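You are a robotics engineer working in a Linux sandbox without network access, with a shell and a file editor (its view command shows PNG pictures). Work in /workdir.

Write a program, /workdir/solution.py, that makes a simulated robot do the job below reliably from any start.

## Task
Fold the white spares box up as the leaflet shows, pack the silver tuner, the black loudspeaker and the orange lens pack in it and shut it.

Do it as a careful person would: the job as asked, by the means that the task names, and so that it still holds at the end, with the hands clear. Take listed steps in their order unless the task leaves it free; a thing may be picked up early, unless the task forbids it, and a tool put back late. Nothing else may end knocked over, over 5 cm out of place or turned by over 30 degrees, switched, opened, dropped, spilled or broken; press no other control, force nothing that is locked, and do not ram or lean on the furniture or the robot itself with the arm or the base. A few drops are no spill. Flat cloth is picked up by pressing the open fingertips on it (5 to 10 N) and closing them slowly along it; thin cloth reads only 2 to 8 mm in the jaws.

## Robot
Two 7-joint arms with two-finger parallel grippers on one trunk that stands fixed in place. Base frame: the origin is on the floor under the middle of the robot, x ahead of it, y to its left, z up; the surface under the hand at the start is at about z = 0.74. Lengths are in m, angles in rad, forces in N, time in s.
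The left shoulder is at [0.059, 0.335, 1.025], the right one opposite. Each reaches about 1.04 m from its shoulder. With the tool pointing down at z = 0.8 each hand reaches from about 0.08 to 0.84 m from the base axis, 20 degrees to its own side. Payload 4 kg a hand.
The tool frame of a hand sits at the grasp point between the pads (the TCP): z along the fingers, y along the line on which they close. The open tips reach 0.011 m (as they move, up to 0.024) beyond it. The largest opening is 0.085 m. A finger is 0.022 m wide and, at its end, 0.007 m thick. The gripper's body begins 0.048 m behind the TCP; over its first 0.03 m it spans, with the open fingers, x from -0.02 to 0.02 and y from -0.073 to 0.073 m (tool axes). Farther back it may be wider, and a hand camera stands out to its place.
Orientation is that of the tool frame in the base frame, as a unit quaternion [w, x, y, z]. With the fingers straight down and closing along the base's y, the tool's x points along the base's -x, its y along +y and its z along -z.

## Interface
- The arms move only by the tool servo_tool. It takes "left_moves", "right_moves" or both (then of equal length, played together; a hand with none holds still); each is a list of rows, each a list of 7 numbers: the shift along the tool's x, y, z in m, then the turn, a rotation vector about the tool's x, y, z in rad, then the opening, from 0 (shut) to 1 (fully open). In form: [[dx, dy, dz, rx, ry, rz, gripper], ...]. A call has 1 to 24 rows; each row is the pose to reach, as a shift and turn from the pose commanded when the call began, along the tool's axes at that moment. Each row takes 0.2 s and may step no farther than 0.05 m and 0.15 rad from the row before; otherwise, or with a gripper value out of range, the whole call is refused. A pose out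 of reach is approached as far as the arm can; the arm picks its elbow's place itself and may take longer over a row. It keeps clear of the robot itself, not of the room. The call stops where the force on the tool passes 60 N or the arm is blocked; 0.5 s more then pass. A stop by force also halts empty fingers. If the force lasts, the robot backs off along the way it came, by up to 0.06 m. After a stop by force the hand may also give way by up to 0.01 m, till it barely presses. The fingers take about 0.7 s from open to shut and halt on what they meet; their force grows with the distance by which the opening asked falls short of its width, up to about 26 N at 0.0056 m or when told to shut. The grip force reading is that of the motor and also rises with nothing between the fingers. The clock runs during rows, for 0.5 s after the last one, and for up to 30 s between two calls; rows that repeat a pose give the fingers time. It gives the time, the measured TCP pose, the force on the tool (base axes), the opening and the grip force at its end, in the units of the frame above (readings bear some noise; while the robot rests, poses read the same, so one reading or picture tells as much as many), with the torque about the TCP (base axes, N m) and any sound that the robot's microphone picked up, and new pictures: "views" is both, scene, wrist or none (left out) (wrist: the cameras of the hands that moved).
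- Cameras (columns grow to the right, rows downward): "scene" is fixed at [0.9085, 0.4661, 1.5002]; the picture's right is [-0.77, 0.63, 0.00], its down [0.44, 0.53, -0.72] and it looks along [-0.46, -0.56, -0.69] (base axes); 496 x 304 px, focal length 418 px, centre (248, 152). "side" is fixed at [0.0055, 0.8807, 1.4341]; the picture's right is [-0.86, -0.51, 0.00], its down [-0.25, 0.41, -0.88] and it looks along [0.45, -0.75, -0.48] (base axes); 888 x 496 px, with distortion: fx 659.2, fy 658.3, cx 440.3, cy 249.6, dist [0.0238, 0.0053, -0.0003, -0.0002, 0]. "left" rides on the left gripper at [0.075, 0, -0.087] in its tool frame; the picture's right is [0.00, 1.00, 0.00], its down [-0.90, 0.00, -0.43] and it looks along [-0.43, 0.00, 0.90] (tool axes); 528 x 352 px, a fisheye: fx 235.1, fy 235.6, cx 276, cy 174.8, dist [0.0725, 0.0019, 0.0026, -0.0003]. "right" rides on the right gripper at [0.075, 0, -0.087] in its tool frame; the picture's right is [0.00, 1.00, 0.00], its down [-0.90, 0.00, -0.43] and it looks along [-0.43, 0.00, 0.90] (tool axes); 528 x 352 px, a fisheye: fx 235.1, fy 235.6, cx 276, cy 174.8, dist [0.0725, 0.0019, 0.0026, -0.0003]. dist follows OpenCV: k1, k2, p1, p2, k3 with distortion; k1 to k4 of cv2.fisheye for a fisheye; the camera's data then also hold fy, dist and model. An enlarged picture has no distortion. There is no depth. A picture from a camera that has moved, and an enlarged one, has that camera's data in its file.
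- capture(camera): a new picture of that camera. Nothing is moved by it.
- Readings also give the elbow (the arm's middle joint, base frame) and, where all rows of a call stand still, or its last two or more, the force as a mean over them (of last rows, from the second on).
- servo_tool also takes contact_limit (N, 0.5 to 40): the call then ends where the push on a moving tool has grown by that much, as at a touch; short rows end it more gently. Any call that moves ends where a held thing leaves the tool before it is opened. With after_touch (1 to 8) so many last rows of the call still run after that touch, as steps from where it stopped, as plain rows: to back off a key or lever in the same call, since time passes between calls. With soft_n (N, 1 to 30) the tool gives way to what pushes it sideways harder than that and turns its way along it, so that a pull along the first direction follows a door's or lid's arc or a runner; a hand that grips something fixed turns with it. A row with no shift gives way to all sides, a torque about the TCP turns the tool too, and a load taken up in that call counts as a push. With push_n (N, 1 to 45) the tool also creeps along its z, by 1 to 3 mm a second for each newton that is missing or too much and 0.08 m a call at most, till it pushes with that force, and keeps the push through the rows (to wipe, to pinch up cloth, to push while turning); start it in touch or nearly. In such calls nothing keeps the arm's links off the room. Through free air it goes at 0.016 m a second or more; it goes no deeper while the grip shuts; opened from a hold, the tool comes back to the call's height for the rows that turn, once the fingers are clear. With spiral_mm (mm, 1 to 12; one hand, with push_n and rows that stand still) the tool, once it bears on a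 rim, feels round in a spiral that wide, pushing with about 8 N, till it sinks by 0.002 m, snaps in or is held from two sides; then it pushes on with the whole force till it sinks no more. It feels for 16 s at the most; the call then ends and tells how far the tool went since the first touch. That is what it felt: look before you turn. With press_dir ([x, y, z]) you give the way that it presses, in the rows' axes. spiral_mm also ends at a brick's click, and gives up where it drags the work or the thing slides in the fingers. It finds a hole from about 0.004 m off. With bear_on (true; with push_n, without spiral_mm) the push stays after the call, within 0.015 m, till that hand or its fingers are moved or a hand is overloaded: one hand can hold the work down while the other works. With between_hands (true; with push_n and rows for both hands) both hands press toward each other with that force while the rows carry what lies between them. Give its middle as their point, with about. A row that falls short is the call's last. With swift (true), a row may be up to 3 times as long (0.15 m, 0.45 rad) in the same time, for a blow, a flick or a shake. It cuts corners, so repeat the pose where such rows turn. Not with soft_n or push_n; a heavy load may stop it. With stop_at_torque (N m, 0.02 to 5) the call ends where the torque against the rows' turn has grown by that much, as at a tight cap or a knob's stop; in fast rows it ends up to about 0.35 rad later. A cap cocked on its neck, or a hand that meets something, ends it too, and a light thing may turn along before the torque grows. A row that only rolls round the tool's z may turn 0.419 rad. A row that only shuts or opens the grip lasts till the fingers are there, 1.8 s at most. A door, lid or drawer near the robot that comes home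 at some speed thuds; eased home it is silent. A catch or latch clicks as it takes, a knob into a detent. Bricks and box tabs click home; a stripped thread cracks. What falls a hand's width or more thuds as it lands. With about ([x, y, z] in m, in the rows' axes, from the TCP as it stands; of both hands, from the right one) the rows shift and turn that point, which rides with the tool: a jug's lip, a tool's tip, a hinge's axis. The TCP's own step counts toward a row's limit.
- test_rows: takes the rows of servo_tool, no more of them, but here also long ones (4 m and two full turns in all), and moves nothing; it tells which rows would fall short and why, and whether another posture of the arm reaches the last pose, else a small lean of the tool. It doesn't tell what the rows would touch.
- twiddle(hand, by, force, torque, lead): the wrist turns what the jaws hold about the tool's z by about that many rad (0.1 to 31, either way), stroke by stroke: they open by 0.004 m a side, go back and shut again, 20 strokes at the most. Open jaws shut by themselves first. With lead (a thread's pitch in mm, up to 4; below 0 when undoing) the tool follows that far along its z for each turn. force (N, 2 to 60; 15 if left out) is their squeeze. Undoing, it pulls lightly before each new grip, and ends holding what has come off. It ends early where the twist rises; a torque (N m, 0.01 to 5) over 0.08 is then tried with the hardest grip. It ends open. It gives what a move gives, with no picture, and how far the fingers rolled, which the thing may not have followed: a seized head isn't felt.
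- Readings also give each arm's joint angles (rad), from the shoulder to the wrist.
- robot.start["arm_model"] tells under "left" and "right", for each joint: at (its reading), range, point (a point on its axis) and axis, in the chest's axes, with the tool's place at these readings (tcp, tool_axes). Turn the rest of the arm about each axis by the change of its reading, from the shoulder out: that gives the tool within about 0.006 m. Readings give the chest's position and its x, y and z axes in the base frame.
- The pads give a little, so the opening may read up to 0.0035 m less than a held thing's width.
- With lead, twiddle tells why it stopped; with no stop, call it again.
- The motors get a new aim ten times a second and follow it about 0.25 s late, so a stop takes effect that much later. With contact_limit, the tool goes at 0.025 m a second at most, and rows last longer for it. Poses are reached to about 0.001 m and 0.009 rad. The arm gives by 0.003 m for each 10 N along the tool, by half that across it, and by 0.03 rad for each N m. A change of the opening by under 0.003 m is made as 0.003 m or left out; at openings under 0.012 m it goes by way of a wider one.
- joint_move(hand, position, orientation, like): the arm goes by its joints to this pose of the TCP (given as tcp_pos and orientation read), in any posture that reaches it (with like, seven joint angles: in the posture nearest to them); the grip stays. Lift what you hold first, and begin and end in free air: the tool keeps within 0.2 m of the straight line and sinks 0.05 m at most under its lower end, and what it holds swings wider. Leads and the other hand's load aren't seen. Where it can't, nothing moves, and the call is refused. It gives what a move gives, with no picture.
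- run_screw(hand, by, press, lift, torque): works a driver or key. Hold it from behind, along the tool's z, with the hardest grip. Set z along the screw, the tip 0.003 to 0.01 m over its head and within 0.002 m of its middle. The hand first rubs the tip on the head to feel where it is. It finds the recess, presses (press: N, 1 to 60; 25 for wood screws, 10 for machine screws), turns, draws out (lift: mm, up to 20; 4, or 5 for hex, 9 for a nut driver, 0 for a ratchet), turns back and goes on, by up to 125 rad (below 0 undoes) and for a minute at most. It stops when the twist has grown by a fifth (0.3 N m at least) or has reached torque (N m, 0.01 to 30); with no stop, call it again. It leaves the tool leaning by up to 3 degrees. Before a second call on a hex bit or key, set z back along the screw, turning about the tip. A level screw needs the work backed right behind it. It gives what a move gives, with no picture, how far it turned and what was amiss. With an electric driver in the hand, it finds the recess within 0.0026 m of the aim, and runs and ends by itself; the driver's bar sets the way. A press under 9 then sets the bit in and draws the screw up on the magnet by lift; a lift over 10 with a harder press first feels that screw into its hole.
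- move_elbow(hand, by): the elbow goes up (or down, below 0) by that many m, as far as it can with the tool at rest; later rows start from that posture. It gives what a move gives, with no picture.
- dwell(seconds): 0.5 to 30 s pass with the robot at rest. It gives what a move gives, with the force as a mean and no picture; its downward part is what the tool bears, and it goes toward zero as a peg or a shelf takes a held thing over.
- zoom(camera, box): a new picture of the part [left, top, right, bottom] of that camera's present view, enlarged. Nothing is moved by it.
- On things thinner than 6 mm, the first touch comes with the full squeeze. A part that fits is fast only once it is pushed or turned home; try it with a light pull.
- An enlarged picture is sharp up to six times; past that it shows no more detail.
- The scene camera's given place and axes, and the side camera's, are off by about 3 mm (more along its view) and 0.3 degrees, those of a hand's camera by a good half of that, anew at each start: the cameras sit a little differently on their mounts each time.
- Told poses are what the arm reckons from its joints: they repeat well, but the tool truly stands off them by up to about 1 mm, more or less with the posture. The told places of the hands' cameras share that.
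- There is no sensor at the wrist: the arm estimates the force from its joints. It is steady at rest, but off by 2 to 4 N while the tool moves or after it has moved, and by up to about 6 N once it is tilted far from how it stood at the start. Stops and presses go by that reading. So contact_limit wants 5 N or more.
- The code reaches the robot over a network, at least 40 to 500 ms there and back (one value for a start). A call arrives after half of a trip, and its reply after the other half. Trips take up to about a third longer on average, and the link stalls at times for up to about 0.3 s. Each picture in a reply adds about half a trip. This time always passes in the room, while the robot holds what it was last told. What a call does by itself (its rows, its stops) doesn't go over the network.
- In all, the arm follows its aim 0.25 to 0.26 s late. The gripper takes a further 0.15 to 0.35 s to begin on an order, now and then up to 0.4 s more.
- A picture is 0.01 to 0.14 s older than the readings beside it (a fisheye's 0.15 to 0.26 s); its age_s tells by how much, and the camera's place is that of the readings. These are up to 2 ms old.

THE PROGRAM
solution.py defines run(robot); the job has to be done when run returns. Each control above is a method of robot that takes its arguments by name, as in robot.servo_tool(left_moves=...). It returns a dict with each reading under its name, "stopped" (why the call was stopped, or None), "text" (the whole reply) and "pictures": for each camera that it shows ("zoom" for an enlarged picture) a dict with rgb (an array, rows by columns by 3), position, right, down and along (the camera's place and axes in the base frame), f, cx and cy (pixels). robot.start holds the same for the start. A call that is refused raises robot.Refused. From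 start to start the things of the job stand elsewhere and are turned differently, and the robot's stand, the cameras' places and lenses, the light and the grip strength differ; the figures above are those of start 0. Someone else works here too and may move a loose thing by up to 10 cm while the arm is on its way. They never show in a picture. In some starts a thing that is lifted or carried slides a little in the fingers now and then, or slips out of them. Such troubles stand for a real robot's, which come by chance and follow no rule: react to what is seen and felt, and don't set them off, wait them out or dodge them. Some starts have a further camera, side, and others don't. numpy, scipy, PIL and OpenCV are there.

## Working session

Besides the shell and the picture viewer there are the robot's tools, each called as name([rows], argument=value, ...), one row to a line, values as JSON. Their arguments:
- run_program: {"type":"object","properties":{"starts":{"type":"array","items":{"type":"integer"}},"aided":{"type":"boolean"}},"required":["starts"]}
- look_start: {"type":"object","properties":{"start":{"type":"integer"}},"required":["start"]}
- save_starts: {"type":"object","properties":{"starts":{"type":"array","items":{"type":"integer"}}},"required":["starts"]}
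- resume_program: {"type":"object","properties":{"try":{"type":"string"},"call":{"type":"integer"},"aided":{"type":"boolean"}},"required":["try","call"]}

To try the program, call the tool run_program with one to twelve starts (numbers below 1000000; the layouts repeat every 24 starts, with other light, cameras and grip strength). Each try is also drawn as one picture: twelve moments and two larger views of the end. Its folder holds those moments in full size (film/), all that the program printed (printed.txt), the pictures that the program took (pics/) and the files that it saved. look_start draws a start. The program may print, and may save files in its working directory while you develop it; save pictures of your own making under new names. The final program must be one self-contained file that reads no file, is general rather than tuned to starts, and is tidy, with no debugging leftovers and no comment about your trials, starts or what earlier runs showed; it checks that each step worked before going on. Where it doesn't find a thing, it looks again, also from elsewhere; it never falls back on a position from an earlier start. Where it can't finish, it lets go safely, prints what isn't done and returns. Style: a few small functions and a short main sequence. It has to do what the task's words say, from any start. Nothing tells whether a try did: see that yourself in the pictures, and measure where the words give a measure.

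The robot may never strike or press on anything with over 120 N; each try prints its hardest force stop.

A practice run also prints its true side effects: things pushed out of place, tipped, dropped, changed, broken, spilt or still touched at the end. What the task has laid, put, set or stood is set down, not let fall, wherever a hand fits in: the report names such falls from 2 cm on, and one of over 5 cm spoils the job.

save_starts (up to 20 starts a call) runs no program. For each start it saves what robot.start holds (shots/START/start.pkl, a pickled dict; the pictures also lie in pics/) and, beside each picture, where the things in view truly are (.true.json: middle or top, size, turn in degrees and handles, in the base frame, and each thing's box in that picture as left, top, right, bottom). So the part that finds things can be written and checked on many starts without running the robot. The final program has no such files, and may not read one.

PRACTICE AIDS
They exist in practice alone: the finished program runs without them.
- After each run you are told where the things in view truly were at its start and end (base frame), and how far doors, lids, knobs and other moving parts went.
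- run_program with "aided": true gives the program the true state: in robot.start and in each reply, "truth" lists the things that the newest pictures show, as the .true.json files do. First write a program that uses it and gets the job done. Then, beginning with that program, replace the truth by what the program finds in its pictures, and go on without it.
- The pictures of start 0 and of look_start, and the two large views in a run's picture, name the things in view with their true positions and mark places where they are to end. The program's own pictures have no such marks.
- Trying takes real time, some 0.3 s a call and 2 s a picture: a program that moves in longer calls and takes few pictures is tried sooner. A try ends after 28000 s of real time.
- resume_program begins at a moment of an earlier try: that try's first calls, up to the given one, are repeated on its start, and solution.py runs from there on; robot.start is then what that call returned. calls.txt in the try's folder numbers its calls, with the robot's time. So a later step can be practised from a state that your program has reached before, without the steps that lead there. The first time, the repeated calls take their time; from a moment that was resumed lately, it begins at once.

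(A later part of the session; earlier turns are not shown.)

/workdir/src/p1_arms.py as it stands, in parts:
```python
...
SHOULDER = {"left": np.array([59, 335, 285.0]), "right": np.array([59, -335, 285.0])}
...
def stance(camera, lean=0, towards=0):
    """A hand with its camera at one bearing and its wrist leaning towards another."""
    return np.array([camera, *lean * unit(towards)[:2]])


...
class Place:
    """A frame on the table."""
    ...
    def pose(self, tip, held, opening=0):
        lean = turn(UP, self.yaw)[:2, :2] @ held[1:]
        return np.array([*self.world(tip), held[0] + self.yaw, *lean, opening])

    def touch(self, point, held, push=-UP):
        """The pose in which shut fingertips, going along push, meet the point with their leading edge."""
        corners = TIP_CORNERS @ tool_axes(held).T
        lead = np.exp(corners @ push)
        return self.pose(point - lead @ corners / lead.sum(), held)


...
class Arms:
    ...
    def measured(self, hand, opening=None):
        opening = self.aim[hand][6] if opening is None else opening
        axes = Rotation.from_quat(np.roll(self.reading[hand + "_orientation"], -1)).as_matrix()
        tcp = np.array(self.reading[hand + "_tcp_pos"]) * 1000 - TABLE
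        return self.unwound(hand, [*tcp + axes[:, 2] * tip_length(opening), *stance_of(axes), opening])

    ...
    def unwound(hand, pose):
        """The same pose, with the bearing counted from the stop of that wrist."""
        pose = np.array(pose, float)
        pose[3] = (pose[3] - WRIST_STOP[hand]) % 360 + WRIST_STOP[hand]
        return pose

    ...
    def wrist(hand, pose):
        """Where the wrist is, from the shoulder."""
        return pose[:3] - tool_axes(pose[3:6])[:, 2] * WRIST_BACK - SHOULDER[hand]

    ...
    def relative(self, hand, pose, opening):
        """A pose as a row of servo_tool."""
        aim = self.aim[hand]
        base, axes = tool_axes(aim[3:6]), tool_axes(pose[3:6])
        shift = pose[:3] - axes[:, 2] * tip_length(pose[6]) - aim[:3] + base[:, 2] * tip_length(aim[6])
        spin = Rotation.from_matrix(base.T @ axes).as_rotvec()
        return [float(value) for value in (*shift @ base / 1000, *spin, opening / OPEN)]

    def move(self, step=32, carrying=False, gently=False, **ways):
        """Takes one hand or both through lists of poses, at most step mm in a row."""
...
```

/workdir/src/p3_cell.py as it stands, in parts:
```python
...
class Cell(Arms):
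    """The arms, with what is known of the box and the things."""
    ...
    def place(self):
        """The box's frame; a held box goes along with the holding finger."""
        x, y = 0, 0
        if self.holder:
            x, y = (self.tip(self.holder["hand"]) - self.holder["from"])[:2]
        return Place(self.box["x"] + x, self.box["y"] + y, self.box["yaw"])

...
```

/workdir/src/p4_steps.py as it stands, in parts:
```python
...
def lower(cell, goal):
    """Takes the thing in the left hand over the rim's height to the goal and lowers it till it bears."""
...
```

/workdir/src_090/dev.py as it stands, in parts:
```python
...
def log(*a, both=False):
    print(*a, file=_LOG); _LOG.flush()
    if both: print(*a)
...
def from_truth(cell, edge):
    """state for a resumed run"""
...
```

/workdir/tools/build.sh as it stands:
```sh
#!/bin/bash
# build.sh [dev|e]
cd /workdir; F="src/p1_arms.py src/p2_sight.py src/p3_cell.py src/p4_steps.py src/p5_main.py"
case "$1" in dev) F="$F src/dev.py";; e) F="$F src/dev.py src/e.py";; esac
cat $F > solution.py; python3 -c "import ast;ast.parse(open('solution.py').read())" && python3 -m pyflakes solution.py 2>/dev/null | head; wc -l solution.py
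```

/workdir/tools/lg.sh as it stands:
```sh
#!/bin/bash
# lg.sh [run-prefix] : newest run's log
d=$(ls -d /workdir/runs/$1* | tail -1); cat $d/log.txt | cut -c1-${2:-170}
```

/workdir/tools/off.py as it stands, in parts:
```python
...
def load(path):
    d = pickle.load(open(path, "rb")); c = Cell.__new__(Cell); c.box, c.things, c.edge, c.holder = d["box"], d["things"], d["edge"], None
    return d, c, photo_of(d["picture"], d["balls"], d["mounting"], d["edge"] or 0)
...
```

run_program(starts=[10,6,23,5], aided=true)

```text
start 10: the program ran to its end; ended at 733 s after 346 calls; force stops 1, the hardest at 60 N; side effects: none; picture: runs/092_start10/film.png
truly, at the start (base frame, m): white spares box middle [0.627, -0.091, 0.741], turned -170.0 degrees; silver tuner middle [0.494, 0.158, 0.748], turned 156.0 degrees; white spares box inside top [0.627, -0.093, 0.743], turned -170.0 degrees; black loudspeaker middle [0.457, 0.229, 0.749], turned -164.0 degrees; orange lens pack middle [0.726, 0.119, 0.75], turned 176.0 degrees; white spares box right back ear middle [0.536, -0.215, 0.741], turned to 0.0 degrees (shut 90.0, open 0.0); white spares box right side middle [0.517, -0.111, 0.741], turned to 0.0 degrees (shut 90.0, open 0.0); white spares box back wall middle [0.645, -0.196, 0.741], turned to -0.0 degrees (shut 90.0, open 0.0); white spares box right lid wing middle [0.564, -0.316, 0.741], turned to 0.0 degrees (shut 90.0, open 0.0); white spares box right front ear middle [0.499, -0.005, 0.741], turned to -0.0 degrees (shut 90.0, open 0.0); black panel frame middle [0.516, 0.465, 0.744], turned -90.0 degrees; white spares box lid middle [0.663, -0.296, 0.741], turned to 0.0 degrees (shut 90.0, open 0.0); white spares box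 front wall middle [0.609, 0.013, 0.741], turned to -0.0 degrees (shut 90.0, open 0.0); small diffuser middle [0.696, 0.455, 0.761], turned -90.0 degrees; white spares box wall top middle [0.604, 0.041, 0.741], turned to -0.0 degrees (shut 90.0, open 0.0); white spares box left back ear middle [0.754, -0.176, 0.741], turned to 0.0 degrees (shut 90.0, open 0.0)
truly, at the end (base frame, m): white spares box middle [0.551, -0.015, 0.741], turned 165.0 degrees; silver tuner middle [0.581, -0.008, 0.751], turned 167.0 degrees; white spares box inside top [0.55, -0.016, 0.743], turned 165.0 degrees; black loudspeaker middle [0.538, -0.053, 0.752], turned 164.0 degrees; orange lens pack middle [0.518, 0.01, 0.753], turned 164.0 degrees; white spares box lid flap middle [0.48, -0.276, 0.842], turned to 54.1 degrees (shut 90.0, open 0.0); white spares box right lid wing middle [0.424, -0.179, 0.811], turned to 97.6 degrees (shut 90.0, open 0.0); white spares box lid middle [0.499, -0.204, 0.792], turned to -0.8 degrees (shut 90.0, open 0.0); white spares box left lid wing middle [0.577, -0.221, 0.81], turned to 97.9 degrees (shut 90.0, open 0.0); white spares box wall top middle [0.571, 0.061, 0.791], turned to 82.1 degrees (shut 90.0, open 0.0); white spares box right front ear middle [0.516, 0.076, 0.766], turned to 89.6 degrees (shut 90.0, open 0.0); white spares box front wall middle [0.572, 0.064, 0.766], turned to 89.5 degrees (shut 90.0, open 0.0); white spares box inner wall middle [0.57, 0.058, 0.767], turned to 97.0 degrees (shut 90.0, open 0.0); white spares box right back ear middle [0.473, -0.076, 0.766], turned to 86.4 degrees (shut 90.0, open 0.0); white spares box back wall middle [0.524, -0.115, 0.752], turned to 24.2 degrees (shut 90.0, open 0.0); white spares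 box left front ear middle [0.627, 0.046, 0.766], turned to 89.6 degrees (shut 90.0, open 0.0)
truly, parts that move: white spares box right back ear turns from 90 (shut) to 0 (open) degrees: 0 at the start, -76.5 to 168.1 on the way, 86.4 at the end; white spares box right side turns from 90 (shut) to 0 (open) degrees: 0 at the start, 0 to 160.3 on the way, 89.5 at the end; white spares box back wall turns from 90 (shut) to 0 (open) degrees: -0 at the start, -2.1 to 77.6 on the way, 24.2 at the end; white spares box right lid wing turns from 90 (shut) to 0 (open) degrees: 0 at the start, 0 to 167 on the way, 97.6 at the end; white spares box right front ear turns from 90 (shut) to 0 (open) degrees: -0 at the start, -76.6 to 168.3 on the way, 89.6 at the end; white spares box lid turns from 90 (shut) to 0 (open) degrees: 0 at the start, -1 to 2.8 on the way, -0.8 at the end; white spares box front wall turns from 90 (shut) to 0 (open) degrees: -0 at the start, -0.1 to 91.6 on the way, 89.5 at the end; white spares box wall top turns from 90 (shut) to 0 (open) degrees: -0 at the start, -0 to 93.7 on the way, 82.1 at the end
raise_sides: stopped in row 2 (left hand): the force on the tool passed its limit at 60 N (the readings are from after the stop); the commanded pose is now the measured one
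shut: stopped in row 5 (right hand): the arm was blocked (upper arm on something outside); the commanded pose is now the measured one
shut: stopped in row 5 (right hand): the arm was blocked (upper arm on something outside); the commanded pose is now the measured one
shut: stopped in row 5 (right hand): the arm was blocked (upper arm on something outside); the commanded pose is now the measured one
shut: stopped in row 5 (right hand): the arm was blocked; the commanded pose is now the measured one
Stopped: the box's lid and back wall would not fold. Not done: shutting the box

start 6: the program ran to its end; ended at 407 s after 212 calls; force stops 1, the hardest at 60 N; side effects: none; picture: runs/092_start6/film.png
truly, at the start (base frame, m): white spares box middle [0.527, -0.063, 0.741], turned 168.0 degrees; silver tuner middle [0.386, 0.232, 0.748], turned -5.0 degrees; white spares box inside top [0.526, -0.065, 0.743], turned 168.0 degrees; black loudspeaker middle [0.353, 0.073, 0.749], turned -36.0 degrees; orange lens pack middle [0.582, 0.191, 0.75], turned -94.0 degrees; white spares box right back ear middle [0.396, -0.144, 0.741], turned to 0.0 degrees (shut 90.0, open 0.0); black panel frame middle [0.416, 0.415, 0.744], turned -90.0 degrees; white spares box back wall middle [0.505, -0.167, 0.741], turned to -0.0 degrees (shut 90.0, open 0.0); small diffuser middle [0.596, 0.405, 0.761], turned -90.0 degrees; white spares box right side middle [0.418, -0.04, 0.741], turned to 0.0 degrees (shut 90.0, open 0.0); white spares box right lid wing middle [0.385, -0.249, 0.741], turned to 0.0 degrees (shut 90.0, open 0.0); white spares box lid middle [0.484, -0.266, 0.741], turned to 0.0 degrees (shut 90.0, open 0.0); white spares box left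 back ear middle [0.614, -0.189, 0.741], turned to 0.0 degrees (shut 90.0, open 0.0); white spares box inner wall middle [0.56, 0.095, 0.741], turned to 0.0 degrees (shut 90.0, open 0.0); white spares box right front ear middle [0.44, 0.065, 0.741], turned to -0.0 degrees (shut 90.0, open 0.0); white spares box left side middle [0.635, -0.086, 0.741], turned to 0.0 degrees (shut 90.0, open 0.0)
truly, at the end (base frame, m): white spares box middle [0.467, -0.144, 0.742], turned -179.0 degrees; silver tuner middle [0.386, 0.232, 0.748], turned -5.0 degrees; white spares box inside top [0.467, -0.146, 0.743], turned -179.0 degrees; black loudspeaker middle [0.353, 0.073, 0.749], turned -36.0 degrees; orange lens pack middle [0.582, 0.191, 0.75], turned -94.0 degrees; white spares box right back ear middle [0.41, -0.227, 0.766], turned to 84.9 degrees (shut 90.0, open 0.0); white spares box wall top middle [0.465, -0.032, 0.784], turned to 33.4 degrees (shut 90.0, open 0.0); white spares box inner wall middle [0.465, -0.055, 0.796], turned to 72.7 degrees (shut 90.0, open 0.0); white spares box right side middle [0.38, -0.147, 0.766], turned to 89.0 degrees (shut 90.0, open 0.0); white spares box front wall middle [0.465, -0.048, 0.761], turned to 51.9 degrees (shut 90.0, open 0.0); white spares box back wall middle [0.47, -0.251, 0.741], turned to -0.0 degrees (shut 90.0, open 0.0); white spares box left front ear middle [0.523, -0.064, 0.767], turned to 88.5 degrees (shut 90.0, open 0.0); white spares box right front ear middle [0.408, -0.066, 0.767], turned to 86.6 degrees (shut 90.0, open 0.0); white spares box right lid wing middle [0.372, -0.357, 0.742], turned to 0.1 degrees (shut 90.0, open 0.0); white spares box left back ear middle [0.529, -0.223, 0.767], turned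 to 86.2 degrees (shut 90.0, open 0.0); white spares box lid middle [0.473, -0.352, 0.741], turned to 0.0 degrees (shut 90.0, open 0.0)
truly, parts that move: white spares box right back ear turns from 90 (shut) to 0 (open) degrees: 0 at the start, -77.6 to 166.6 on the way, 84.9 at the end; white spares box back wall turns from 90 (shut) to 0 (open) degrees: -0 at the start, -0 to 0.5 on the way, -0 at the end; white spares box right side turns from 90 (shut) to 0 (open) degrees: 0 at the start, 0 to 160.7 on the way, 89 at the end; white spares box right lid wing turns from 90 (shut) to 0 (open) degrees: 0 at the start, 0 to 0.1 on the way, 0.1 at the end; white spares box lid turns from 90 (shut) to 0 (open) degrees: 0 at the start, -0.4 to 0 on the way, 0 at the end; white spares box left back ear turns from 90 (shut) to 0 (open) degrees: 0 at the start, -78.9 to 169.6 on the way, 86.2 at the end; white spares box inner wall turns from 90 (shut) to 0 (open) degrees: 0 at the start, 0 to 123.4 on the way, 72.7 at the end; white spares box right front ear turns from 90 (shut) to 0 (open) degrees: -0 at the start, -77.7 to 166.6 on the way, 86.6 at the end
raise_sides: stopped in row 4 (left hand): the force on the tool passed its limit at 60 N (the readings are from after the stop); the commanded pose is now the measured one
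roll_front: a pose is out of reach
roll_front: a pose is out of reach
roll_front: a pose is out of reach
roll_front: a pose is out of reach
Stopped: the box's front wall would not fold. Not done: folding the tray, folding the lid, packing, shutting the box

start 23: the program ran to its end; ended at 399 s after 191 calls; force stops 0; side effects: none; picture: runs/092_start23/film.png
truly, at the start (base frame, m): white spares box middle [0.684, -0.292, 0.741], turned 171.0 degrees; silver tuner middle [0.556, 0.004, 0.748], turned 174.0 degrees; white spares box inside top [0.684, -0.293, 0.743], turned 171.0 degrees; black loudspeaker middle [0.761, 0.003, 0.749], turned -141.0 degrees; orange lens pack middle [0.535, 0.084, 0.75], turned 167.0 degrees; black panel frame middle [0.566, 0.265, 0.744], turned -90.0 degrees; small diffuser middle [0.746, 0.255, 0.761], turned -90.0 degrees; plate rest middle [0.746, 0.255, 0.75], turned -90.0 degrees; white spares box right back ear middle [0.559, -0.38, 0.741], turned to 0.0 degrees (shut 90.0, open 0.0); white spares box right side middle [0.574, -0.275, 0.741], turned to 0.0 degrees (shut 90.0, open 0.0); white spares box right front ear middle [0.59, -0.169, 0.741], turned to -0.0 degrees (shut 90.0, open 0.0); white spares box right lid wing middle [0.553, -0.485, 0.741], turned to 0.0 degrees (shut 90.0, open 0.0); white spares box inner wall middle [0.708, -0.132, 0.741], turned to 0.0 degrees (shut 90.0, open 0.0); white spares box back wall middle [0.668, -0.397, 0.741], turned to -0.0 degrees (shut 90.0, open 0.0); white spares box wall top middle [0.704, -0.159, 0.741], turned to -0.0 degrees (shut 90.0, open 0.0); short light strip middle [0.543, 0.49, 0.758], turned -90.0 degrees
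truly, at the end (base frame, m): white spares box middle [0.549, -0.166, 0.741], turned -180.0 degrees; silver tuner middle [0.556, 0.004, 0.748], turned 174.0 degrees; white spares box inside top [0.549, -0.168, 0.743], turned -180.0 degrees; black loudspeaker middle [0.761, 0.003, 0.749], turned -141.0 degrees; orange lens pack middle [0.535, 0.084, 0.75], turned 167.0 degrees; white spares box right lid wing middle [0.448, -0.364, 0.797], turned to 0.1 degrees (shut 90.0, open 0.0); white spares box right back ear middle [0.49, -0.246, 0.766], turned to 86.8 degrees (shut 90.0, open 0.0); white spares box right side middle [0.462, -0.166, 0.766], turned to 89.3 degrees (shut 90.0, open 0.0); white spares box lid middle [0.549, -0.361, 0.796], turned to -0.2 degrees (shut 90.0, open 0.0); black panel frame middle [0.566, 0.265, 0.744], turned -90.0 degrees; white spares box wall top middle [0.548, -0.088, 0.791], turned to 84.8 degrees (shut 90.0, open 0.0); white spares box back wall middle [0.549, -0.27, 0.752], turned to 25.8 degrees (shut 90.0, open 0.0); white spares box front wall middle [0.548, -0.084, 0.766], turned to 89.4 degrees (shut 90.0, open 0.0); white spares box inner wall middle [0.548, -0.091, 0.767], turned to 94.3 degrees (shut 90.0, open 0.0); white spares box right front ear middle [0.491, -0.088, 0.766], turned to 89.6 degrees (shut 90.0, open 0.0); white spares box left front ear middle [0.606, -0.088, 0.766], turned to 89.6 degrees (shut 90.0, open 0.0)
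truly, parts that move: white spares box right back ear turns from 90 (shut) to 0 (open) degrees: 0 at the start, -78.3 to 168.8 on the way, 86.8 at the end; white spares box right side turns from 90 (shut) to 0 (open) degrees: 0 at the start, -0.1 to 160.9 on the way, 89.3 at the end; white spares box right front ear turns from 90 (shut) to 0 (open) degrees: -0 at the start, -78.3 to 168.1 on the way, 89.6 at the end; white spares box right lid wing turns from 90 (shut) to 0 (open) degrees: 0 at the start, 0 to 0.2 on the way, 0.1 at the end; white spares box inner wall turns from 90 (shut) to 0 (open) degrees: 0 at the start, 0 to 124.5 on the way, 94.3 at the end; white spares box back wall turns from 90 (shut) to 0 (open) degrees: -0 at the start, -2.2 to 78.5 on the way, 25.8 at the end; white spares box wall top turns from 90 (shut) to 0 (open) degrees: -0 at the start, -0 to 90.8 on the way, 84.8 at the end; white spares box front wall turns from 90 (shut) to 0 (open) degrees: -0 at the start, -0.1 to 91.4 on the way, 89.4 at the end
fold_lid_panels: stopped in row 2 (left hand): the arm was blocked (hand on something outside); the commanded pose is now the measured one
fold_lid_panels: stopped in row 2 (left hand): the arm was blocked (hand on something outside); the commanded pose is now the measured one
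fold_lid_panels: stopped in row 2 (left hand): the arm was blocked (hand on something outside); the commanded pose is now the measured one
fold_lid_panels: stopped in row 2 (left hand): the arm was blocked (hand on something outside); the commanded pose is now the measured one
Stopped: the box's near wing and far wing and flap would not fold. Not done: folding the lid, packing, shutting the box

start 5: the program ran to its end; ended at 406 s after 209 calls; force stops 0; side effects: none; picture: runs/092_start5/film.png
truly, at the start (base frame, m): white spares box middle [0.543, -0.268, 0.741], turned 147.0 degrees; silver tuner middle [0.552, 0.082, 0.748], turned 99.0 degrees; white spares box inside top [0.542, -0.27, 0.743], turned 147.0 degrees; black loudspeaker middle [0.695, -0.048, 0.749], turned 148.0 degrees; orange lens pack middle [0.672, 0.052, 0.75], turned 174.0 degrees; white spares box back wall middle [0.484, -0.357, 0.741], turned to -0.0 degrees (shut 90.0, open 0.0); white spares box lid middle [0.428, -0.441, 0.741], turned to 0.0 degrees (shut 90.0, open 0.0); white spares box left back ear middle [0.577, -0.417, 0.741], turned to 0.0 degrees (shut 90.0, open 0.0); white spares box left lid wing middle [0.511, -0.499, 0.741], turned to 0.0 degrees (shut 90.0, open 0.0); white spares box right back ear middle [0.392, -0.295, 0.741], turned to 0.0 degrees (shut 90.0, open 0.0); white spares box right lid wing middle [0.342, -0.388, 0.741], turned to 0.0 degrees (shut 90.0, open 0.0); white spares box lid flap middle [0.375, -0.521, 0.741], turned to 0.0 degrees (shut 90.0, open 0.0); white spares box left side middle [0.635, -0.329, 0.741], turned to 0.0 degrees (shut 90.0, open 0.0); white spares box right side middle [0.45, -0.207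, 0.741], turned to 0.0 degrees (shut 90.0, open 0.0); black panel frame middle [0.466, 0.315, 0.744], turned -90.0 degrees; white spares box front wall middle [0.601, -0.179, 0.741], turned to -0.0 degrees (shut 90.0, open 0.0)
truly, at the end (base frame, m): white spares box middle [0.523, -0.189, 0.742], turned -178.0 degrees; silver tuner middle [0.552, 0.082, 0.748], turned 99.0 degrees; white spares box inside top [0.523, -0.191, 0.743], turned -178.0 degrees; black loudspeaker middle [0.695, -0.048, 0.749], turned 148.0 degrees; orange lens pack middle [0.672, 0.052, 0.75], turned 174.0 degrees; white spares box right back ear middle [0.465, -0.272, 0.767], turned to 83.4 degrees (shut 90.0, open 0.0); white spares box wall top middle [0.52, -0.077, 0.784], turned to 33.4 degrees (shut 90.0, open 0.0); white spares box inner wall middle [0.52, -0.099, 0.796], turned to 72.9 degrees (shut 90.0, open 0.0); white spares box right side middle [0.436, -0.191, 0.766], turned to 88.2 degrees (shut 90.0, open 0.0); white spares box front wall middle [0.52, -0.092, 0.761], turned to 52.0 degrees (shut 90.0, open 0.0); white spares box right front ear middle [0.463, -0.11, 0.767], turned to 86.0 degrees (shut 90.0, open 0.0); white spares box back wall middle [0.526, -0.295, 0.741], turned to -0.0 degrees (shut 90.0, open 0.0); white spares box right lid wing middle [0.428, -0.402, 0.742], turned to 0.1 degrees (shut 90.0, open 0.0); white spares box left front ear middle [0.579, -0.108, 0.767], turned to 88.5 degrees (shut 90.0, open 0.0); white spares box left back ear middle [0.585, -0.266, 0.767], turned to 87.8 degrees (shut 90.0, open 0.0); white spares box lid middle [0.529, -0.396, 0.741], turned to 0.0 degrees (shut 90.0, open 0.0)
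truly, parts that move: white spares box back wall turns from 90 (shut) to 0 (open) degrees: -0 at the start, -0.1 to 0.3 on the way, -0 at the end; white spares box lid turns from 90 (shut) to 0 (open) degrees: 0 at the start, -0.3 to 0 on the way, 0 at the end; white spares box left back ear turns from 90 (shut) to 0 (open) degrees: 0 at the start, -78.9 to 172 on the way, 87.8 at the end; white spares box left lid wing turns from 90 (shut) to 0 (open) degrees: 0 at the start, 0 to 0 on the way, 0 at the end; white spares box right back ear turns from 90 (shut) to 0 (open) degrees: 0 at the start, -76.3 to 163.9 on the way, 83.4 at the end; white spares box right lid wing turns from 90 (shut) to 0 (open) degrees: 0 at the start, 0 to 0.1 on the way, 0.1 at the end; white spares box lid flap turns from 90 (shut) to 0 (open) degrees: 0 at the start, 0 to 0 on the way, 0 at the end; white spares box left side turns from 90 (shut) to 0 (open) degrees: 0 at the start, 0 to 161.3 on the way, 87.8 at the end
roll_front: a pose is out of reach
roll_front: a pose is out of reach
roll_front: a pose is out of reach
roll_front: a pose is out of reach
Stopped: the box's front wall would not fold. Not done: folding the tray, folding the lid, packing, shutting the box
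```

```bash
cd /workdir; for s in 6 5; do echo == $s; grep -B3 -A1 "EXC" runs/092_start$s/log.txt | head -14 | cut -c1-230; done; echo == 23;  grep -B4 -A1 "EXC" runs/092_start23/log.txt | head -8 | cut -c1-230; echo == 10; grep -B4 -A1 "EXC" runs/092_start10/log.txt | head -16 | cut -c1-230
```

```text
== 6
[42] 77s crack:700: L[0,-15,4]F[2,-1,34]w0 R[154,10,0]F[3,-2,2]w0 box[1,0,1]y0t0 
[43] 78s crack:703: L[0,-15,4]F[-1,0,33]w0 R[147,10,0]F[19,-5,7]w0 box[1,0,1]y0t0 
   > stopped in row 4 (left hand): the force on the tool passed its limit at 60 N (the readings are from after the stop); the commanded pose is now the measured one
[44] 79s crack:712 EXC stopped in row 4 (left hand): the force on the tool passed i: L[0,-15,6]F[1,0,4]w0 R[143,12,16]F[1,-2,-1]w0 box[0,-1,1]y1t0 NS=2 
[45] 81s let_go:615: L[0,-15,89]F[0,2,-2]w0 R[143,12,90]F[-1,-1,-3]w0 box[0,-1,1]y1t0 
--
[126] 243s roll_front:798: L[3,-79,8]F[2,4,-4]w14g5 R[1,31,5]F[3,1,34]w0 box[1,-2,1]y0t0 WT=53 
[127] 245s roll_front:800: L[2,-80,7]F[4,3,-1]w12g14 R[1,31,5]F[2,1,34]w0 box[1,-2,1]y0t0 WT=58 
   > right hand out of reach, approached as far as the arm can: row 10 (row 10: the arm would meet the robot's body; short by 0.01 m and 0.052 rad)
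[128] 249s roll_front:802 EXC a pose is out of reach: L[0,-82,9]F[2,2,1]w12g13 R[81,-33,85]F[0,-2,-3]w0 box[-1,-3,2]y-0t0 IW=120 WT=60 
[129] 251s roll_front:808: L[0,-78,11]F[2,0,0]w85 R[81,-33,84]F[0,-2,-2]w0 box[-1,-7,2]y0t0 IW=71 NFE=86 WT=32 FW=52 
--
[152] 293s roll_front:798: L[1,-78,12]F[3,3,0]w15g7 R[1,30,4]F[4,-1,34]w0 box[1,-1,1]y0t0 WT=51 
[153] 295s roll_front:800: L[1,-79,11]F[3,3,2]w11g11 R[1,30,4]F[4,-1,34]w0 box[1,-1,1]y0t0 WT=59 
== 5
[121] 237s roll_front:798: L[0,-79,11]F[-3,0,-1]w16g7 R[1,30,4]F[3,3,35]w0 box[-1,-1,1]y-0t0 WT=50 
[122] 239s roll_front:800: L[0,-81,10]F[-2,-2,1]w12g11 R[1,30,4]F[3,3,35]w0 box[-1,-1,1]y-0t0 WT=58 IW=121 
   > right hand out of reach, approached as far as the arm can: row 12 (row 12: the arm would meet the robot's body; short by 0.005 m and 0.035 rad)
[123] 242s roll_front:802 EXC a pose is out of reach: L[0,-80,10]F[-1,-2,3]w12g11 R[60,-72,80]F[-1,0,0]w0 box[-1,-1,1]y-0t0 
[124] 244s roll_front:808: L[0,-79,11]F[-3,-2,-1]w85 R[61,-71,80]F[-1,-1,1]w0 box[-2,-4,1]y-0t0 FW=52 NFE=86 WT=31 IW=73 
--
[147] 287s roll_front:798: L[-1,-78,12]F[-2,6,-1]w15g6 R[2,30,4]F[4,2,35]w0 box[1,-1,1]y-0t0 WT=51 
[148] 289s roll_front:800: L[-1,-79,11]F[-2,6,-1]w12g10 R[2,30,4]F[4,2,35]w0 box[1,-1,1]y-0t0 WT=59 IW=121 
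   > right hand out of reach, approached as far as the arm can: row 12 (row 12: the arm would meet the robot's body; short by 0.015 m and 0.087 rad)
[149] 292s roll_front:802 EXC a pose is out of reach: L[-2,-81,11]F[-2,0,3]w12g11 R[66,-63,81]F[-1,1,-1]w0 box[0,-3,1]y1t0 
[150] 293s roll_front:808: L[0,-78,10]F[0,-1,-1]w85 R[65,-63,80]F[-2,1,-2]w0 box[1,-5,2]y1t0 FW=52 NFE=86 WT=33 IW=73 
--
[174] 338s roll_front:798: L[2,-78,11]F[-2,2,0]w14g3 R[1,31,4]F[3,4,36]w0 box[1,-1,1]y-0t0 WT=54 
[175] 339s roll_front:800: L[1,-80,10]F[-1,3,2]w12g11 R[1,31,4]F[3,4,36]w0 box[1,-1,1]y-0t0 WT=59 IW=120 
== 23
[160] 332s fold_lid_panels:861: L[1,158,96]F[0,-1,1]w0 R[0,341,198]F[0,2,0]w0 box[-1,1,1]y-0t0 
[161] 335s fold_lid_panels:862: L[1,201,9]F[-1,0,1]w0 R[0,341,198]F[0,2,-1]w0 box[-1,7,32]y-0t22 BW=24 
[162] 337s press:599: L[1,200,5]F[2,-2,14]w0 R[0,340,198]F[0,2,0]w0 box[-1,8,35]y-0t24 
   > stopped in row 2 (left hand): the arm was blocked (hand on something outside); the commanded pose is now the measured one
[163] 338s press:601 EXC stopped in row 2 (left hand): the arm was blocked (hand on s: L[1,199,6]F[1,0,2]w0 R[0,341,198]F[0,2,0]w0 box[-1,8,35]y-0t24 
[164] 340s let_go:615: L[2,200,87]F[-1,-1,0]w0 R[0,341,198]F[0,1,0]w0 box[-1,1,1]y-0t0 
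--
[168] 349s fold_lid_panels:861: L[0,159,95]F[0,-1,0]w0 R[0,340,200]F[0,0,0]w0 box[-2,2,1]y-0t0 
== 10
[42] 94s crack:700: L[1,-14,4]F[2,-1,37]w0 R[153,10,-1]F[1,1,0]w0 box[1,-1,1]y0t0 
[43] 96s crack:703: L[1,-14,4]F[-1,-1,35]w0 R[147,12,-1]F[13,2,5]w0 box[0,-1,1]y0t0 
[44] 97s crack:703: L[1,-14,4]F[-2,0,35]w0 R[147,12,-1]F[17,3,6]w0 box[1,0,1]y0t0 
   > stopped in row 2 (left hand): the force on the tool passed its limit at 60 N (the readings are from after the stop); the commanded pose is now the measured one
[45] 98s crack:712 EXC stopped in row 2 (left hand): the force on the tool passed i: L[1,-14,5]F[-1,-3,5]w0 R[147,13,0]F[0,0,0]w0 box[-2,-1,1]y2t0 
[46] 99s let_go:615: L[2,-15,88]F[0,0,0]w0 R[147,13,91]F[0,0,0]w0 box[-2,0,1]y2t0 
--
[289] 606s shut:955: L[0,-118,19]F[0,0,2]w0 R[1,335,45]F[-1,0,0]w0 box[2,-1,1]y-0t0 
   > the right upper arm leant on something, up to 92 N
   > hardest press of base, trunk or arm so far: 91 N
   > stopped in row 5 (right hand): the arm was blocked (upper arm on something outside); the commanded pose is now the measured one
[290] 608s shut:956 EXC stopped in row 5 (right hand): the arm was blocked (upper ar: L[1,-94,18]F[0,-1,2]w0 R[-4,280,55]F[-1,1,-2]w0 box[2,0,1]y-0t0 
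   > the right upper arm leant on something, up to 6 N
--
[306] 643s shut:955: L[0,-117,21]F[1,-1,0]w0 R[0,333,45]F[-1,1,0]w0 box[1,1,1]y0t0 
   > the right upper arm leant on something, up to 71 N
```

View /workdir/runs/092_start10/film.png

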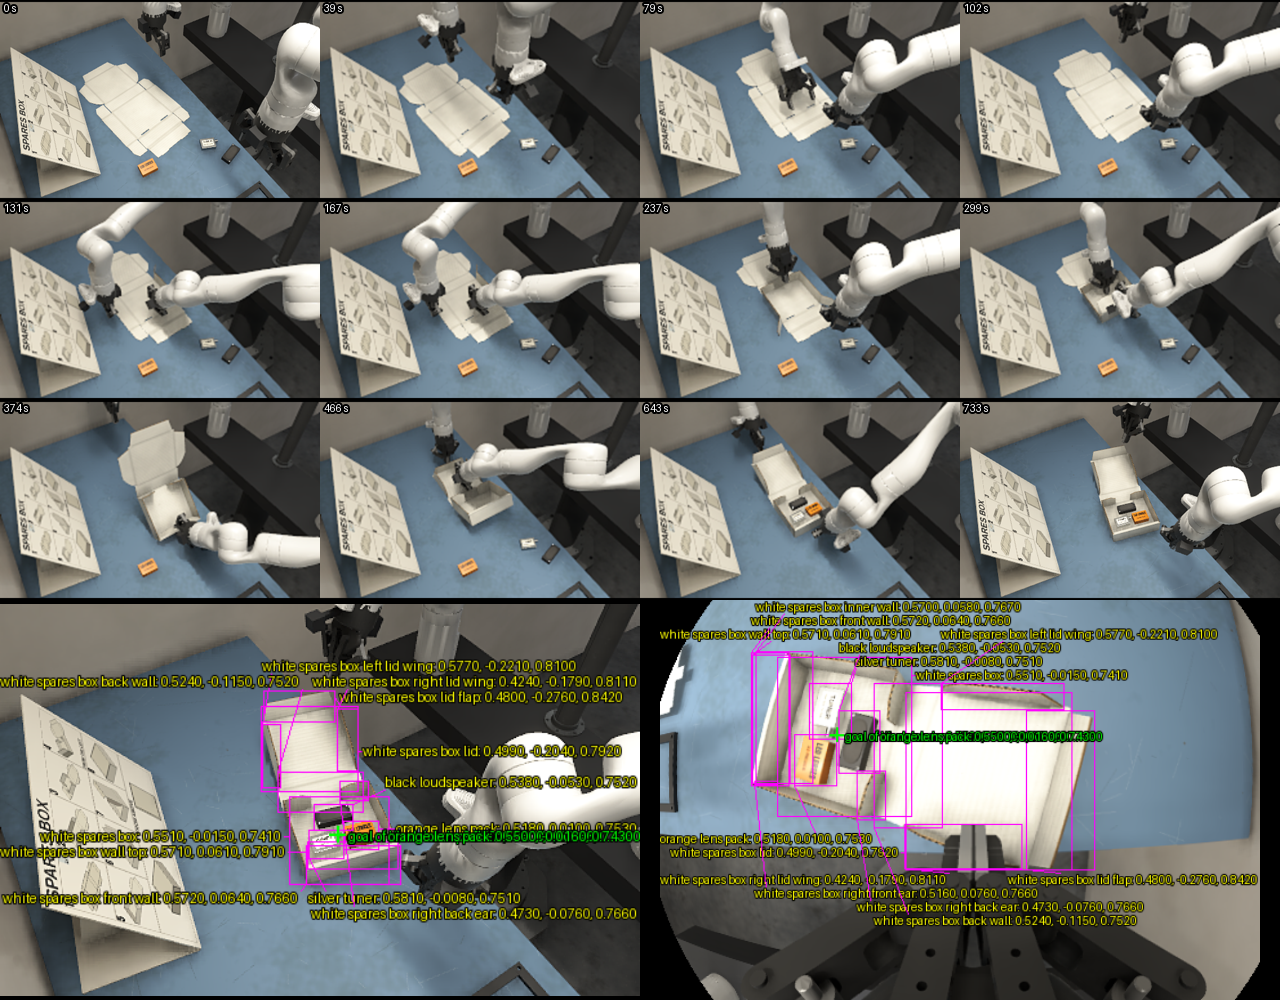

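```bash
cd /workdir; grep -hE "press:(5|6)" runs/090_start19/log.txt runs/090_start16/log.txt runs/092_start10/log.txt runs/092_start23/log.txt| grep -E "L\[-?[0-9],(19|20)" | cut -c1-150; ls shots/10; python3 - <<'EOF'
import json,glob
for f in glob.glob("/workdir/shots/10/pics/*.true.json")[:1]+glob.glob("/workdir/shots/10/*.true.json")[:1]:
    d=json.load(open(f)); print(f,[ (t["name"]) for t in (d if isinstance(d,list) else d["things"]) if "spares" not in t["name"]])
EOF
```

```text
[140] 295s press:580: L[1,200,4]F[1,3,14]w0 R[1,340,200]F[-2,1,0]w0 box[-1,7,35]y0t24 
[141] 296s press:582: L[1,200,4]F[4,-2,31]w0 R[1,341,200]F[-2,0,1]w0 box[-1,7,35]y0t24 
[155] 347s press:580: L[2,201,3]F[2,2,13]w0 R[1,340,200]F[0,0,-1]w0 box[0,7,34]y0t24 
[156] 348s press:582: L[2,201,3]F[3,-1,30]w0 R[1,340,200]F[0,0,-1]w0 box[0,7,35]y0t24 
[192] 398s press:599: L[1,201,4]F[1,-1,19]w0 R[2,340,201]F[-1,1,-1]w0 box[0,7,34]y0t23 
[193] 399s press:601: L[1,201,4]F[0,0,32]w0 R[2,340,201]F[-1,1,-1]w0 box[0,7,34]y0t24 
[162] 337s press:599: L[1,200,5]F[2,-2,14]w0 R[0,340,198]F[0,2,0]w0 box[-1,8,35]y-0t24 
[163] 338s press:601 EXC stopped in row 2 (left hand): the arm was blocked (hand on s: L[1,199,6]F[1,0,2]w0 R[0,341,198]F[0,2,0]w0 box[-1,8,35]y-0t24 
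[170] 354s press:599: L[-1,201,5]F[0,0,16]w0 R[0,340,200]F[0,0,0]w0 box[-2,9,35]y-0t24 
[171] 355s press:601 EXC stopped in row 2 (left hand): the arm was blocked (hand on s: L[0,201,6]F[0,-2,1]w0 R[0,340,200]F[0,1,0]w0 box[-2,9,35]y-0t24
[178] 372s press:599: L[0,201,5]F[1,1,16]w0 R[0,340,200]F[-1,1,-1]w0 box[-2,9,35]y-0t24 
[179] 374s press:601 EXC stopped in row 2 (left hand): the arm was blocked (hand on s: L[0,201,6]F[0,-2,3]w0 R[0,340,200]F[0,1,0]w0 box[-2,9,35]y-0t24
[186] 389s press:599: L[0,201,4]F[2,-2,17]w0 R[0,340,200]F[0,1,0]w0 box[-1,9,35]y-0t24 
[187] 391s press:601 EXC stopped in row 2 (left hand): the arm was blocked (hand on s: L[0,201,6]F[0,-2,2]w0 R[0,340,200]F[0,2,0]w0 box[-1,9,35]y-0t24
pics
start.pkl
/workdir/shots/10/pics/000_side.true.json ['silver tuner', 'black loudspeaker', 'orange lens pack', 'black panel frame', 'small diffuser']
```

```bash
cd /workdir; cat > src/e.py <<'EOF'
def test(cell, hand, way):
    rows = [cell.relative(hand, cell.unwound(hand, p), p[6]) for p in way]
    return cell.robot.test_rows(**{hand + "_moves": rows})["text"]
def run(robot):
    cell = Cell(robot); from_truth(cell, 300)
    first = True
    for x, y in ((460, -146), (460, -200), (510, -190), (510, -260), (550, -135), (550, -265), (600, -265)):
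        pl = Place(x, y, 180); log("box", x, y)
        for towards in (-25, -10, 0, 15, 30, 45):
            out = ""
            for lean in (20, 25, 30, 35, 39, 43):
                way = [pl.pose([0, 40, 80], stance(-270, 15, 90)), pl.pose([105, 10, 90], stance(-270, 12, towards)), pl.touch([68, -77, 75], stance(-270 + towards, lean, towards)), pl.touch([68, -77, 25], stance(-270 + towards, lean, towards))]
                t = test(cell, "right", way)
                if first: log(t); first = False
                out += " body" if "body" in t else " FAIL" if "short" in t and "no row" not in t.lower() and "none" not in t.lower() else " ok  "
                if out.endswith("FAIL") and lean == 43 and towards == 0: log(t[:300])
            log(f"  towards {towards:4d}", out)
EOF
sh tools/build.sh e
```

```text
1195 solution.py
```

resume_program(try="092_start6", call=108, aided=true)

```text
start 6: the program ran to its end; ended at 234 s after 253 calls; force stops 1, the hardest at 60 N; side effects: sb box is still touched; picture: runs/093_start6/film.png
truly, at the start (base frame, m): white spares box middle [0.527, -0.063, 0.741], turned 168.0 degrees; silver tuner middle [0.386, 0.232, 0.748], turned -5.0 degrees; white spares box inside top [0.526, -0.065, 0.743], turned 168.0 degrees; black loudspeaker middle [0.353, 0.073, 0.749], turned -36.0 degrees; orange lens pack middle [0.582, 0.191, 0.75], turned -94.0 degrees; white spares box right back ear middle [0.396, -0.144, 0.741], turned to 0.0 degrees (shut 90.0, open 0.0); black panel frame middle [0.416, 0.415, 0.744], turned -90.0 degrees; white spares box back wall middle [0.505, -0.167, 0.741], turned to -0.0 degrees (shut 90.0, open 0.0); small diffuser middle [0.596, 0.405, 0.761], turned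 -90.0 degrees; white spares box right side middle [0.418, -0.04, 0.741], turned to 0.0 degrees (shut 90.0, open 0.0); white spares box right lid wing middle [0.385, -0.249, 0.741], turned to 0.0 degrees (shut 90.0, open 0.0); white spares box lid middle [0.484, -0.266, 0.741], turned to 0.0 degrees (shut 90.0, open 0.0); white spares box left back ear middle [0.614, -0.189, 0.741], turned to 0.0 degrees (shut 90.0, open 0.0); white spares box inner wall middle [0.56, 0.095, 0.741], turned to 0.0 degrees (shut 90.0, open 0.0); white spares box right front ear middle [0.44, 0.065, 0.741], turned to -0.0 degrees (shut 90.0, open 0.0); white spares box left side middle [0.635, -0.086, 0.741], turned to 0.0 degrees (shut 90.0, open 0.0)
truly, at the end (base frame, m): white spares box middle [0.46, -0.164, 0.741], turned -179.0 degrees; silver tuner middle [0.386, 0.232, 0.748], turned -5.0 degrees; white spares box inside top [0.46, -0.166, 0.743], turned -179.0 degrees; black loudspeaker middle [0.353, 0.073, 0.749], turned -36.0 degrees; orange lens pack middle [0.582, 0.191, 0.75], turned -94.0 degrees; white spares box back wall middle [0.463, -0.271, 0.741], turned to 0.3 degrees (shut 90.0, open 0.0); white spares box left back ear middle [0.524, -0.242, 0.769], turned to 87.2 degrees (shut 90.0, open 0.0); white spares box right back ear middle [0.4, -0.246, 0.769], turned to 85.8 degrees (shut 90.0, open 0.0); white spares box right side middle [0.371, -0.167, 0.766], turned to 84.2 degrees (shut 90.0, open 0.0); white spares box left side middle [0.549, -0.162, 0.766], turned to 83.1 degrees (shut 90.0, open 0.0); white spares box left front ear middle [0.518, -0.084, 0.769], turned to 88.7 degrees (shut 90.0, open 0.0); white spares box right front ear middle [0.398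, -0.086, 0.769], turned to 85.8 degrees (shut 90.0, open 0.0); white spares box inner wall middle [0.456, -0.003, 0.742], turned to -0.0 degrees (shut 90.0, open 0.0); white spares box front wall middle [0.457, -0.058, 0.742], turned to 0.0 degrees (shut 90.0, open 0.0); white spares box wall top middle [0.457, -0.03, 0.742], turned to -0.0 degrees (shut 90.0, open 0.0); white spares box lid middle [0.465, -0.372, 0.742], turned to -0.2 degrees (shut 90.0, open 0.0)
truly, parts that move: white spares box right back ear turns from 90 (shut) to 0 (open) degrees: 0 at the start, -77.6 to 166.6 on the way, 85.8 at the end; white spares box back wall turns from 90 (shut) to 0 (open) degrees: -0 at the start, -0 to 0.3 on the way, 0.3 at the end; white spares box right side turns from 90 (shut) to 0 (open) degrees: 0 at the start, 0 to 160.7 on the way, 84.2 at the end; white spares box right lid wing turns from 90 (shut) to 0 (open) degrees: 0 at the start, 0 to 0.1 on the way, 0.1 at the end; white spares box lid turns from 90 (shut) to 0 (open) degrees: 0 at the start, -0.3 to 0 on the way, -0.2 at the end; white spares box left back ear turns from 90 (shut) to 0 (open) degrees: 0 at the start, -78.9 to 169.6 on the way, 87.2 at the end; white spares box inner wall turns from 90 (shut) to 0 (open) degrees: 0 at the start, 0 to 0 on the way, -0 at the end; white spares box right front ear turns from 90 (shut) to 0 (open) degrees: -0 at the start, -77.7 to 166.6 on the way, 85.8 at the end
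```

```bash
cd /workdir; sh tools/lg.sh 093 300 | tail -62
```

```text
resumed {'base': 0, 'front wall': 0, 'wall top': 0, 'inner wall': 0, 'back wall': 0, 'lid': 0, 'flap': 0, 'near side': 84, 'near front ear': 86, 'near back ear': 86, 'near wing': 0, 'far side': 83, 'far front ear': 89, 'far back ear': 87, 'far wing': 0, 'x': 460, 'y': -164, 'yaw': 182}
box 460 -146
every row is in reach
  towards  -25  ok   ok   ok   body body body
  towards  -10  ok   ok   ok   body body body
  towards    0  ok   ok   ok   ok   ok   ok  
  towards   15  ok   ok   ok   ok   ok   body
  towards   30  ok   ok   ok   ok   FAIL FAIL
  towards   45  ok   ok   ok   ok   FAIL FAIL
box 460 -200
  towards  -25  ok   ok   ok   body body body
  towards  -10  ok   ok   ok   ok   ok   ok  
  towards    0  ok   ok   ok   ok   ok   body
  towards   15  ok   ok   ok   FAIL FAIL FAIL
  towards   30  ok   ok   ok   FAIL FAIL FAIL
  towards   45  ok   ok   ok   FAIL FAIL FAIL
box 510 -190
  towards  -25  ok   ok   ok   ok   ok   body
  towards  -10  ok   ok   ok   ok   ok   ok  
  towards    0  ok   ok   ok   ok   ok   ok  
  towards   15  ok   ok   ok   ok   ok   FAIL
  towards   30  ok   ok   ok   ok   ok   FAIL
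  towards   45  ok   ok   ok   ok   ok   ok  
box 510 -260
  towards  -25  ok   ok   ok   ok   ok   ok  
  towards  -10  ok   ok   ok   ok   ok   ok  
right hand would fall short: row 3, 4 (row 3: joint 4 at its end (1 is at the shoulder); short by 0.022 m and 0.14 rad; no clear posture reaches the last pose from here; it does with the tool turned by [-0.14, -0.192, -0.122] rad about the base axes)
  towards    0  ok   ok   ok   ok   FAIL FAIL
  towards   15  ok   ok   ok   FAIL FAIL FAIL
  towards   30  ok   ok   ok   FAIL FAIL FAIL
  towards   45  ok   ok   ok   ok   ok   FAIL
box 550 -135
  towards  -25  ok   ok   ok   ok   ok   ok  
  towards  -10  ok   ok   ok   ok   ok   ok  
  towards    0  ok   ok   ok   ok   ok   ok  
  towards   15  ok   ok   ok   ok   ok   ok  
  towards   30  ok   ok   ok   ok   ok   ok  
  towards   45  ok   ok   ok   ok   ok   ok  
box 550 -265
  towards  -25  ok   ok   ok   ok   ok   ok  
  towards  -10  ok   ok   ok   ok   ok   ok  
  towards    0  ok   ok   ok   ok   ok   ok  
  towards   15  ok   ok   ok   ok   ok   FAIL
  towards   30  ok   ok   ok   ok   ok   ok  
  towards   45  ok   ok   ok   ok   ok   ok  
box 600 -265
  towards  -25  ok   ok   ok   ok   ok   ok  
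  towards  -10  ok   ok   ok   ok   ok   ok  
  towards    0  ok   ok   ok   ok   ok   ok  
  towards   15  ok   ok   ok   ok   ok   ok  
  towards   30  ok   ok   ok   ok   ok   ok  
  towards   45  ok   ok   ok   ok   ok   ok  
```

```bash
cd /workdir; cat > src/e.py <<'EOF'
def run(robot):
    cell = Cell(robot); from_truth(cell, 400)
    def say(t):
        log(t, "elbow", np.round(np.array(cell.reading["right_elbow"]) * 1000), "wrist", np.round(cell.wrist("right", cell.measured("right")) + SHOULDER["right"]), cell.reading["right_joint angles"])
    say("start")
    a, b = cell.aim["right"], cell.unwound("right", cell.place.pose([0, 290, 40], stance(-180, 45, 90)))
    for s in np.linspace(0.2, 1, 9):
        cell.move(right=[a + (b - a) * s]); say(s)
        if "leant" in cell.reading["text"]: break
    cell.robot.capture(camera="scene")
EOF
sh tools/build.sh e
```

```text
1188 solution.py
```

resume_program(try="092_start10", call=289, aided=true)

```text
start 10: the program ran to its end; ended at 615 s after 11 calls; force stops 1, the hardest at 60 N; side effects: none; picture: runs/094_start10/film.png
truly, at the start (base frame, m): white spares box middle [0.627, -0.091, 0.741], turned -170.0 degrees; silver tuner middle [0.494, 0.158, 0.748], turned 156.0 degrees; white spares box inside top [0.627, -0.093, 0.743], turned -170.0 degrees; black loudspeaker middle [0.457, 0.229, 0.749], turned -164.0 degrees; orange lens pack middle [0.726, 0.119, 0.75], turned 176.0 degrees; white spares box right back ear middle [0.536, -0.215, 0.741], turned to 0.0 degrees (shut 90.0, open 0.0); white spares box right side middle [0.517, -0.111, 0.741], turned to 0.0 degrees (shut 90.0, open 0.0); white spares box back wall middle [0.645, -0.196, 0.741], turned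 to -0.0 degrees (shut 90.0, open 0.0); white spares box right lid wing middle [0.564, -0.316, 0.741], turned to 0.0 degrees (shut 90.0, open 0.0); white spares box right front ear middle [0.499, -0.005, 0.741], turned to -0.0 degrees (shut 90.0, open 0.0); black panel frame middle [0.516, 0.465, 0.744], turned -90.0 degrees; white spares box lid middle [0.663, -0.296, 0.741], turned to 0.0 degrees (shut 90.0, open 0.0); white spares box front wall middle [0.609, 0.013, 0.741], turned to -0.0 degrees (shut 90.0, open 0.0); small diffuser middle [0.696, 0.455, 0.761], turned -90.0 degrees; white spares box wall top middle [0.604, 0.041, 0.741], turned to -0.0 degrees (shut 90.0, open 0.0); white spares box left back ear middle [0.754, -0.176, 0.741], turned to 0.0 degrees (shut 90.0, open 0.0)
truly, at the end (base frame, m): white spares box middle [0.557, -0.049, 0.741], turned 179.0 degrees; silver tuner middle [0.587, -0.033, 0.751], turned 179.0 degrees; white spares box inside top [0.557, -0.051, 0.743], turned 179.0 degrees; black loudspeaker middle [0.556, -0.09, 0.752], turned 179.0 degrees; orange lens pack middle [0.521, -0.032, 0.753], turned 179.0 degrees; white spares box front wall middle [0.558, 0.033, 0.766], turned to 89.4 degrees (shut 90.0, open 0.0); white spares box lid flap middle [0.554, -0.323, 0.837], turned to 53.9 degrees (shut 90.0, open 0.0); white spares box wall top middle [0.558, 0.029, 0.791], turned to 87.5 degrees (shut 90.0, open 0.0); white spares box inner wall middle [0.558, 0.025, 0.767], turned to 91.7 degrees (shut 90.0, open 0.0); white spares box left front ear middle [0.616, 0.028, 0.766], turned to 89.6 degrees (shut 90.0, open 0.0); white spares box right front ear middle [0.501, 0.03, 0.766], turned to 89.6 degrees (shut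 90.0, open 0.0); white spares box lid middle [0.555, -0.247, 0.789], turned to -0.9 degrees (shut 90.0, open 0.0); white spares box left lid wing middle [0.635, -0.244, 0.808], turned to 98.1 degrees (shut 90.0, open 0.0); white spares box right lid wing middle [0.476, -0.242, 0.808], turned to 97.8 degrees (shut 90.0, open 0.0); white spares box left side middle [0.644, -0.05, 0.766], turned to 89.5 degrees (shut 90.0, open 0.0); white spares box right side middle [0.471, -0.048, 0.766], turned to 89.6 degrees (shut 90.0, open 0.0)
truly, parts that move: white spares box right back ear turns from 90 (shut) to 0 (open) degrees: 0 at the start, -76.5 to 168.1 on the way, 86.2 at the end; white spares box right side turns from 90 (shut) to 0 (open) degrees: 0 at the start, 0 to 160.3 on the way, 89.6 at the end; white spares box back wall turns from 90 (shut) to 0 (open) degrees: -0 at the start, -2.1 to 77.6 on the way, 22.8 at the end; white spares box right lid wing turns from 90 (shut) to 0 (open) degrees: 0 at the start, 0 to 167 on the way, 97.8 at the end; white spares box right front ear turns from 90 (shut) to 0 (open) degrees: -0 at the start, -76.6 to 168.3 on the way, 89.6 at the end; white spares box lid turns from 90 (shut) to 0 (open) degrees: 0 at the start, -0.9 to 1 on the way, -0.9 at the end; white spares box front wall turns from 90 (shut) to 0 (open) degrees: -0 at the start, -0.1 to 91.6 on the way, 89.4 at the end; white spares box wall top turns from 90 (shut) to 0 (open) degrees: -0 at the start, -0 to 93.7 on the way, 87.5 at the end
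```

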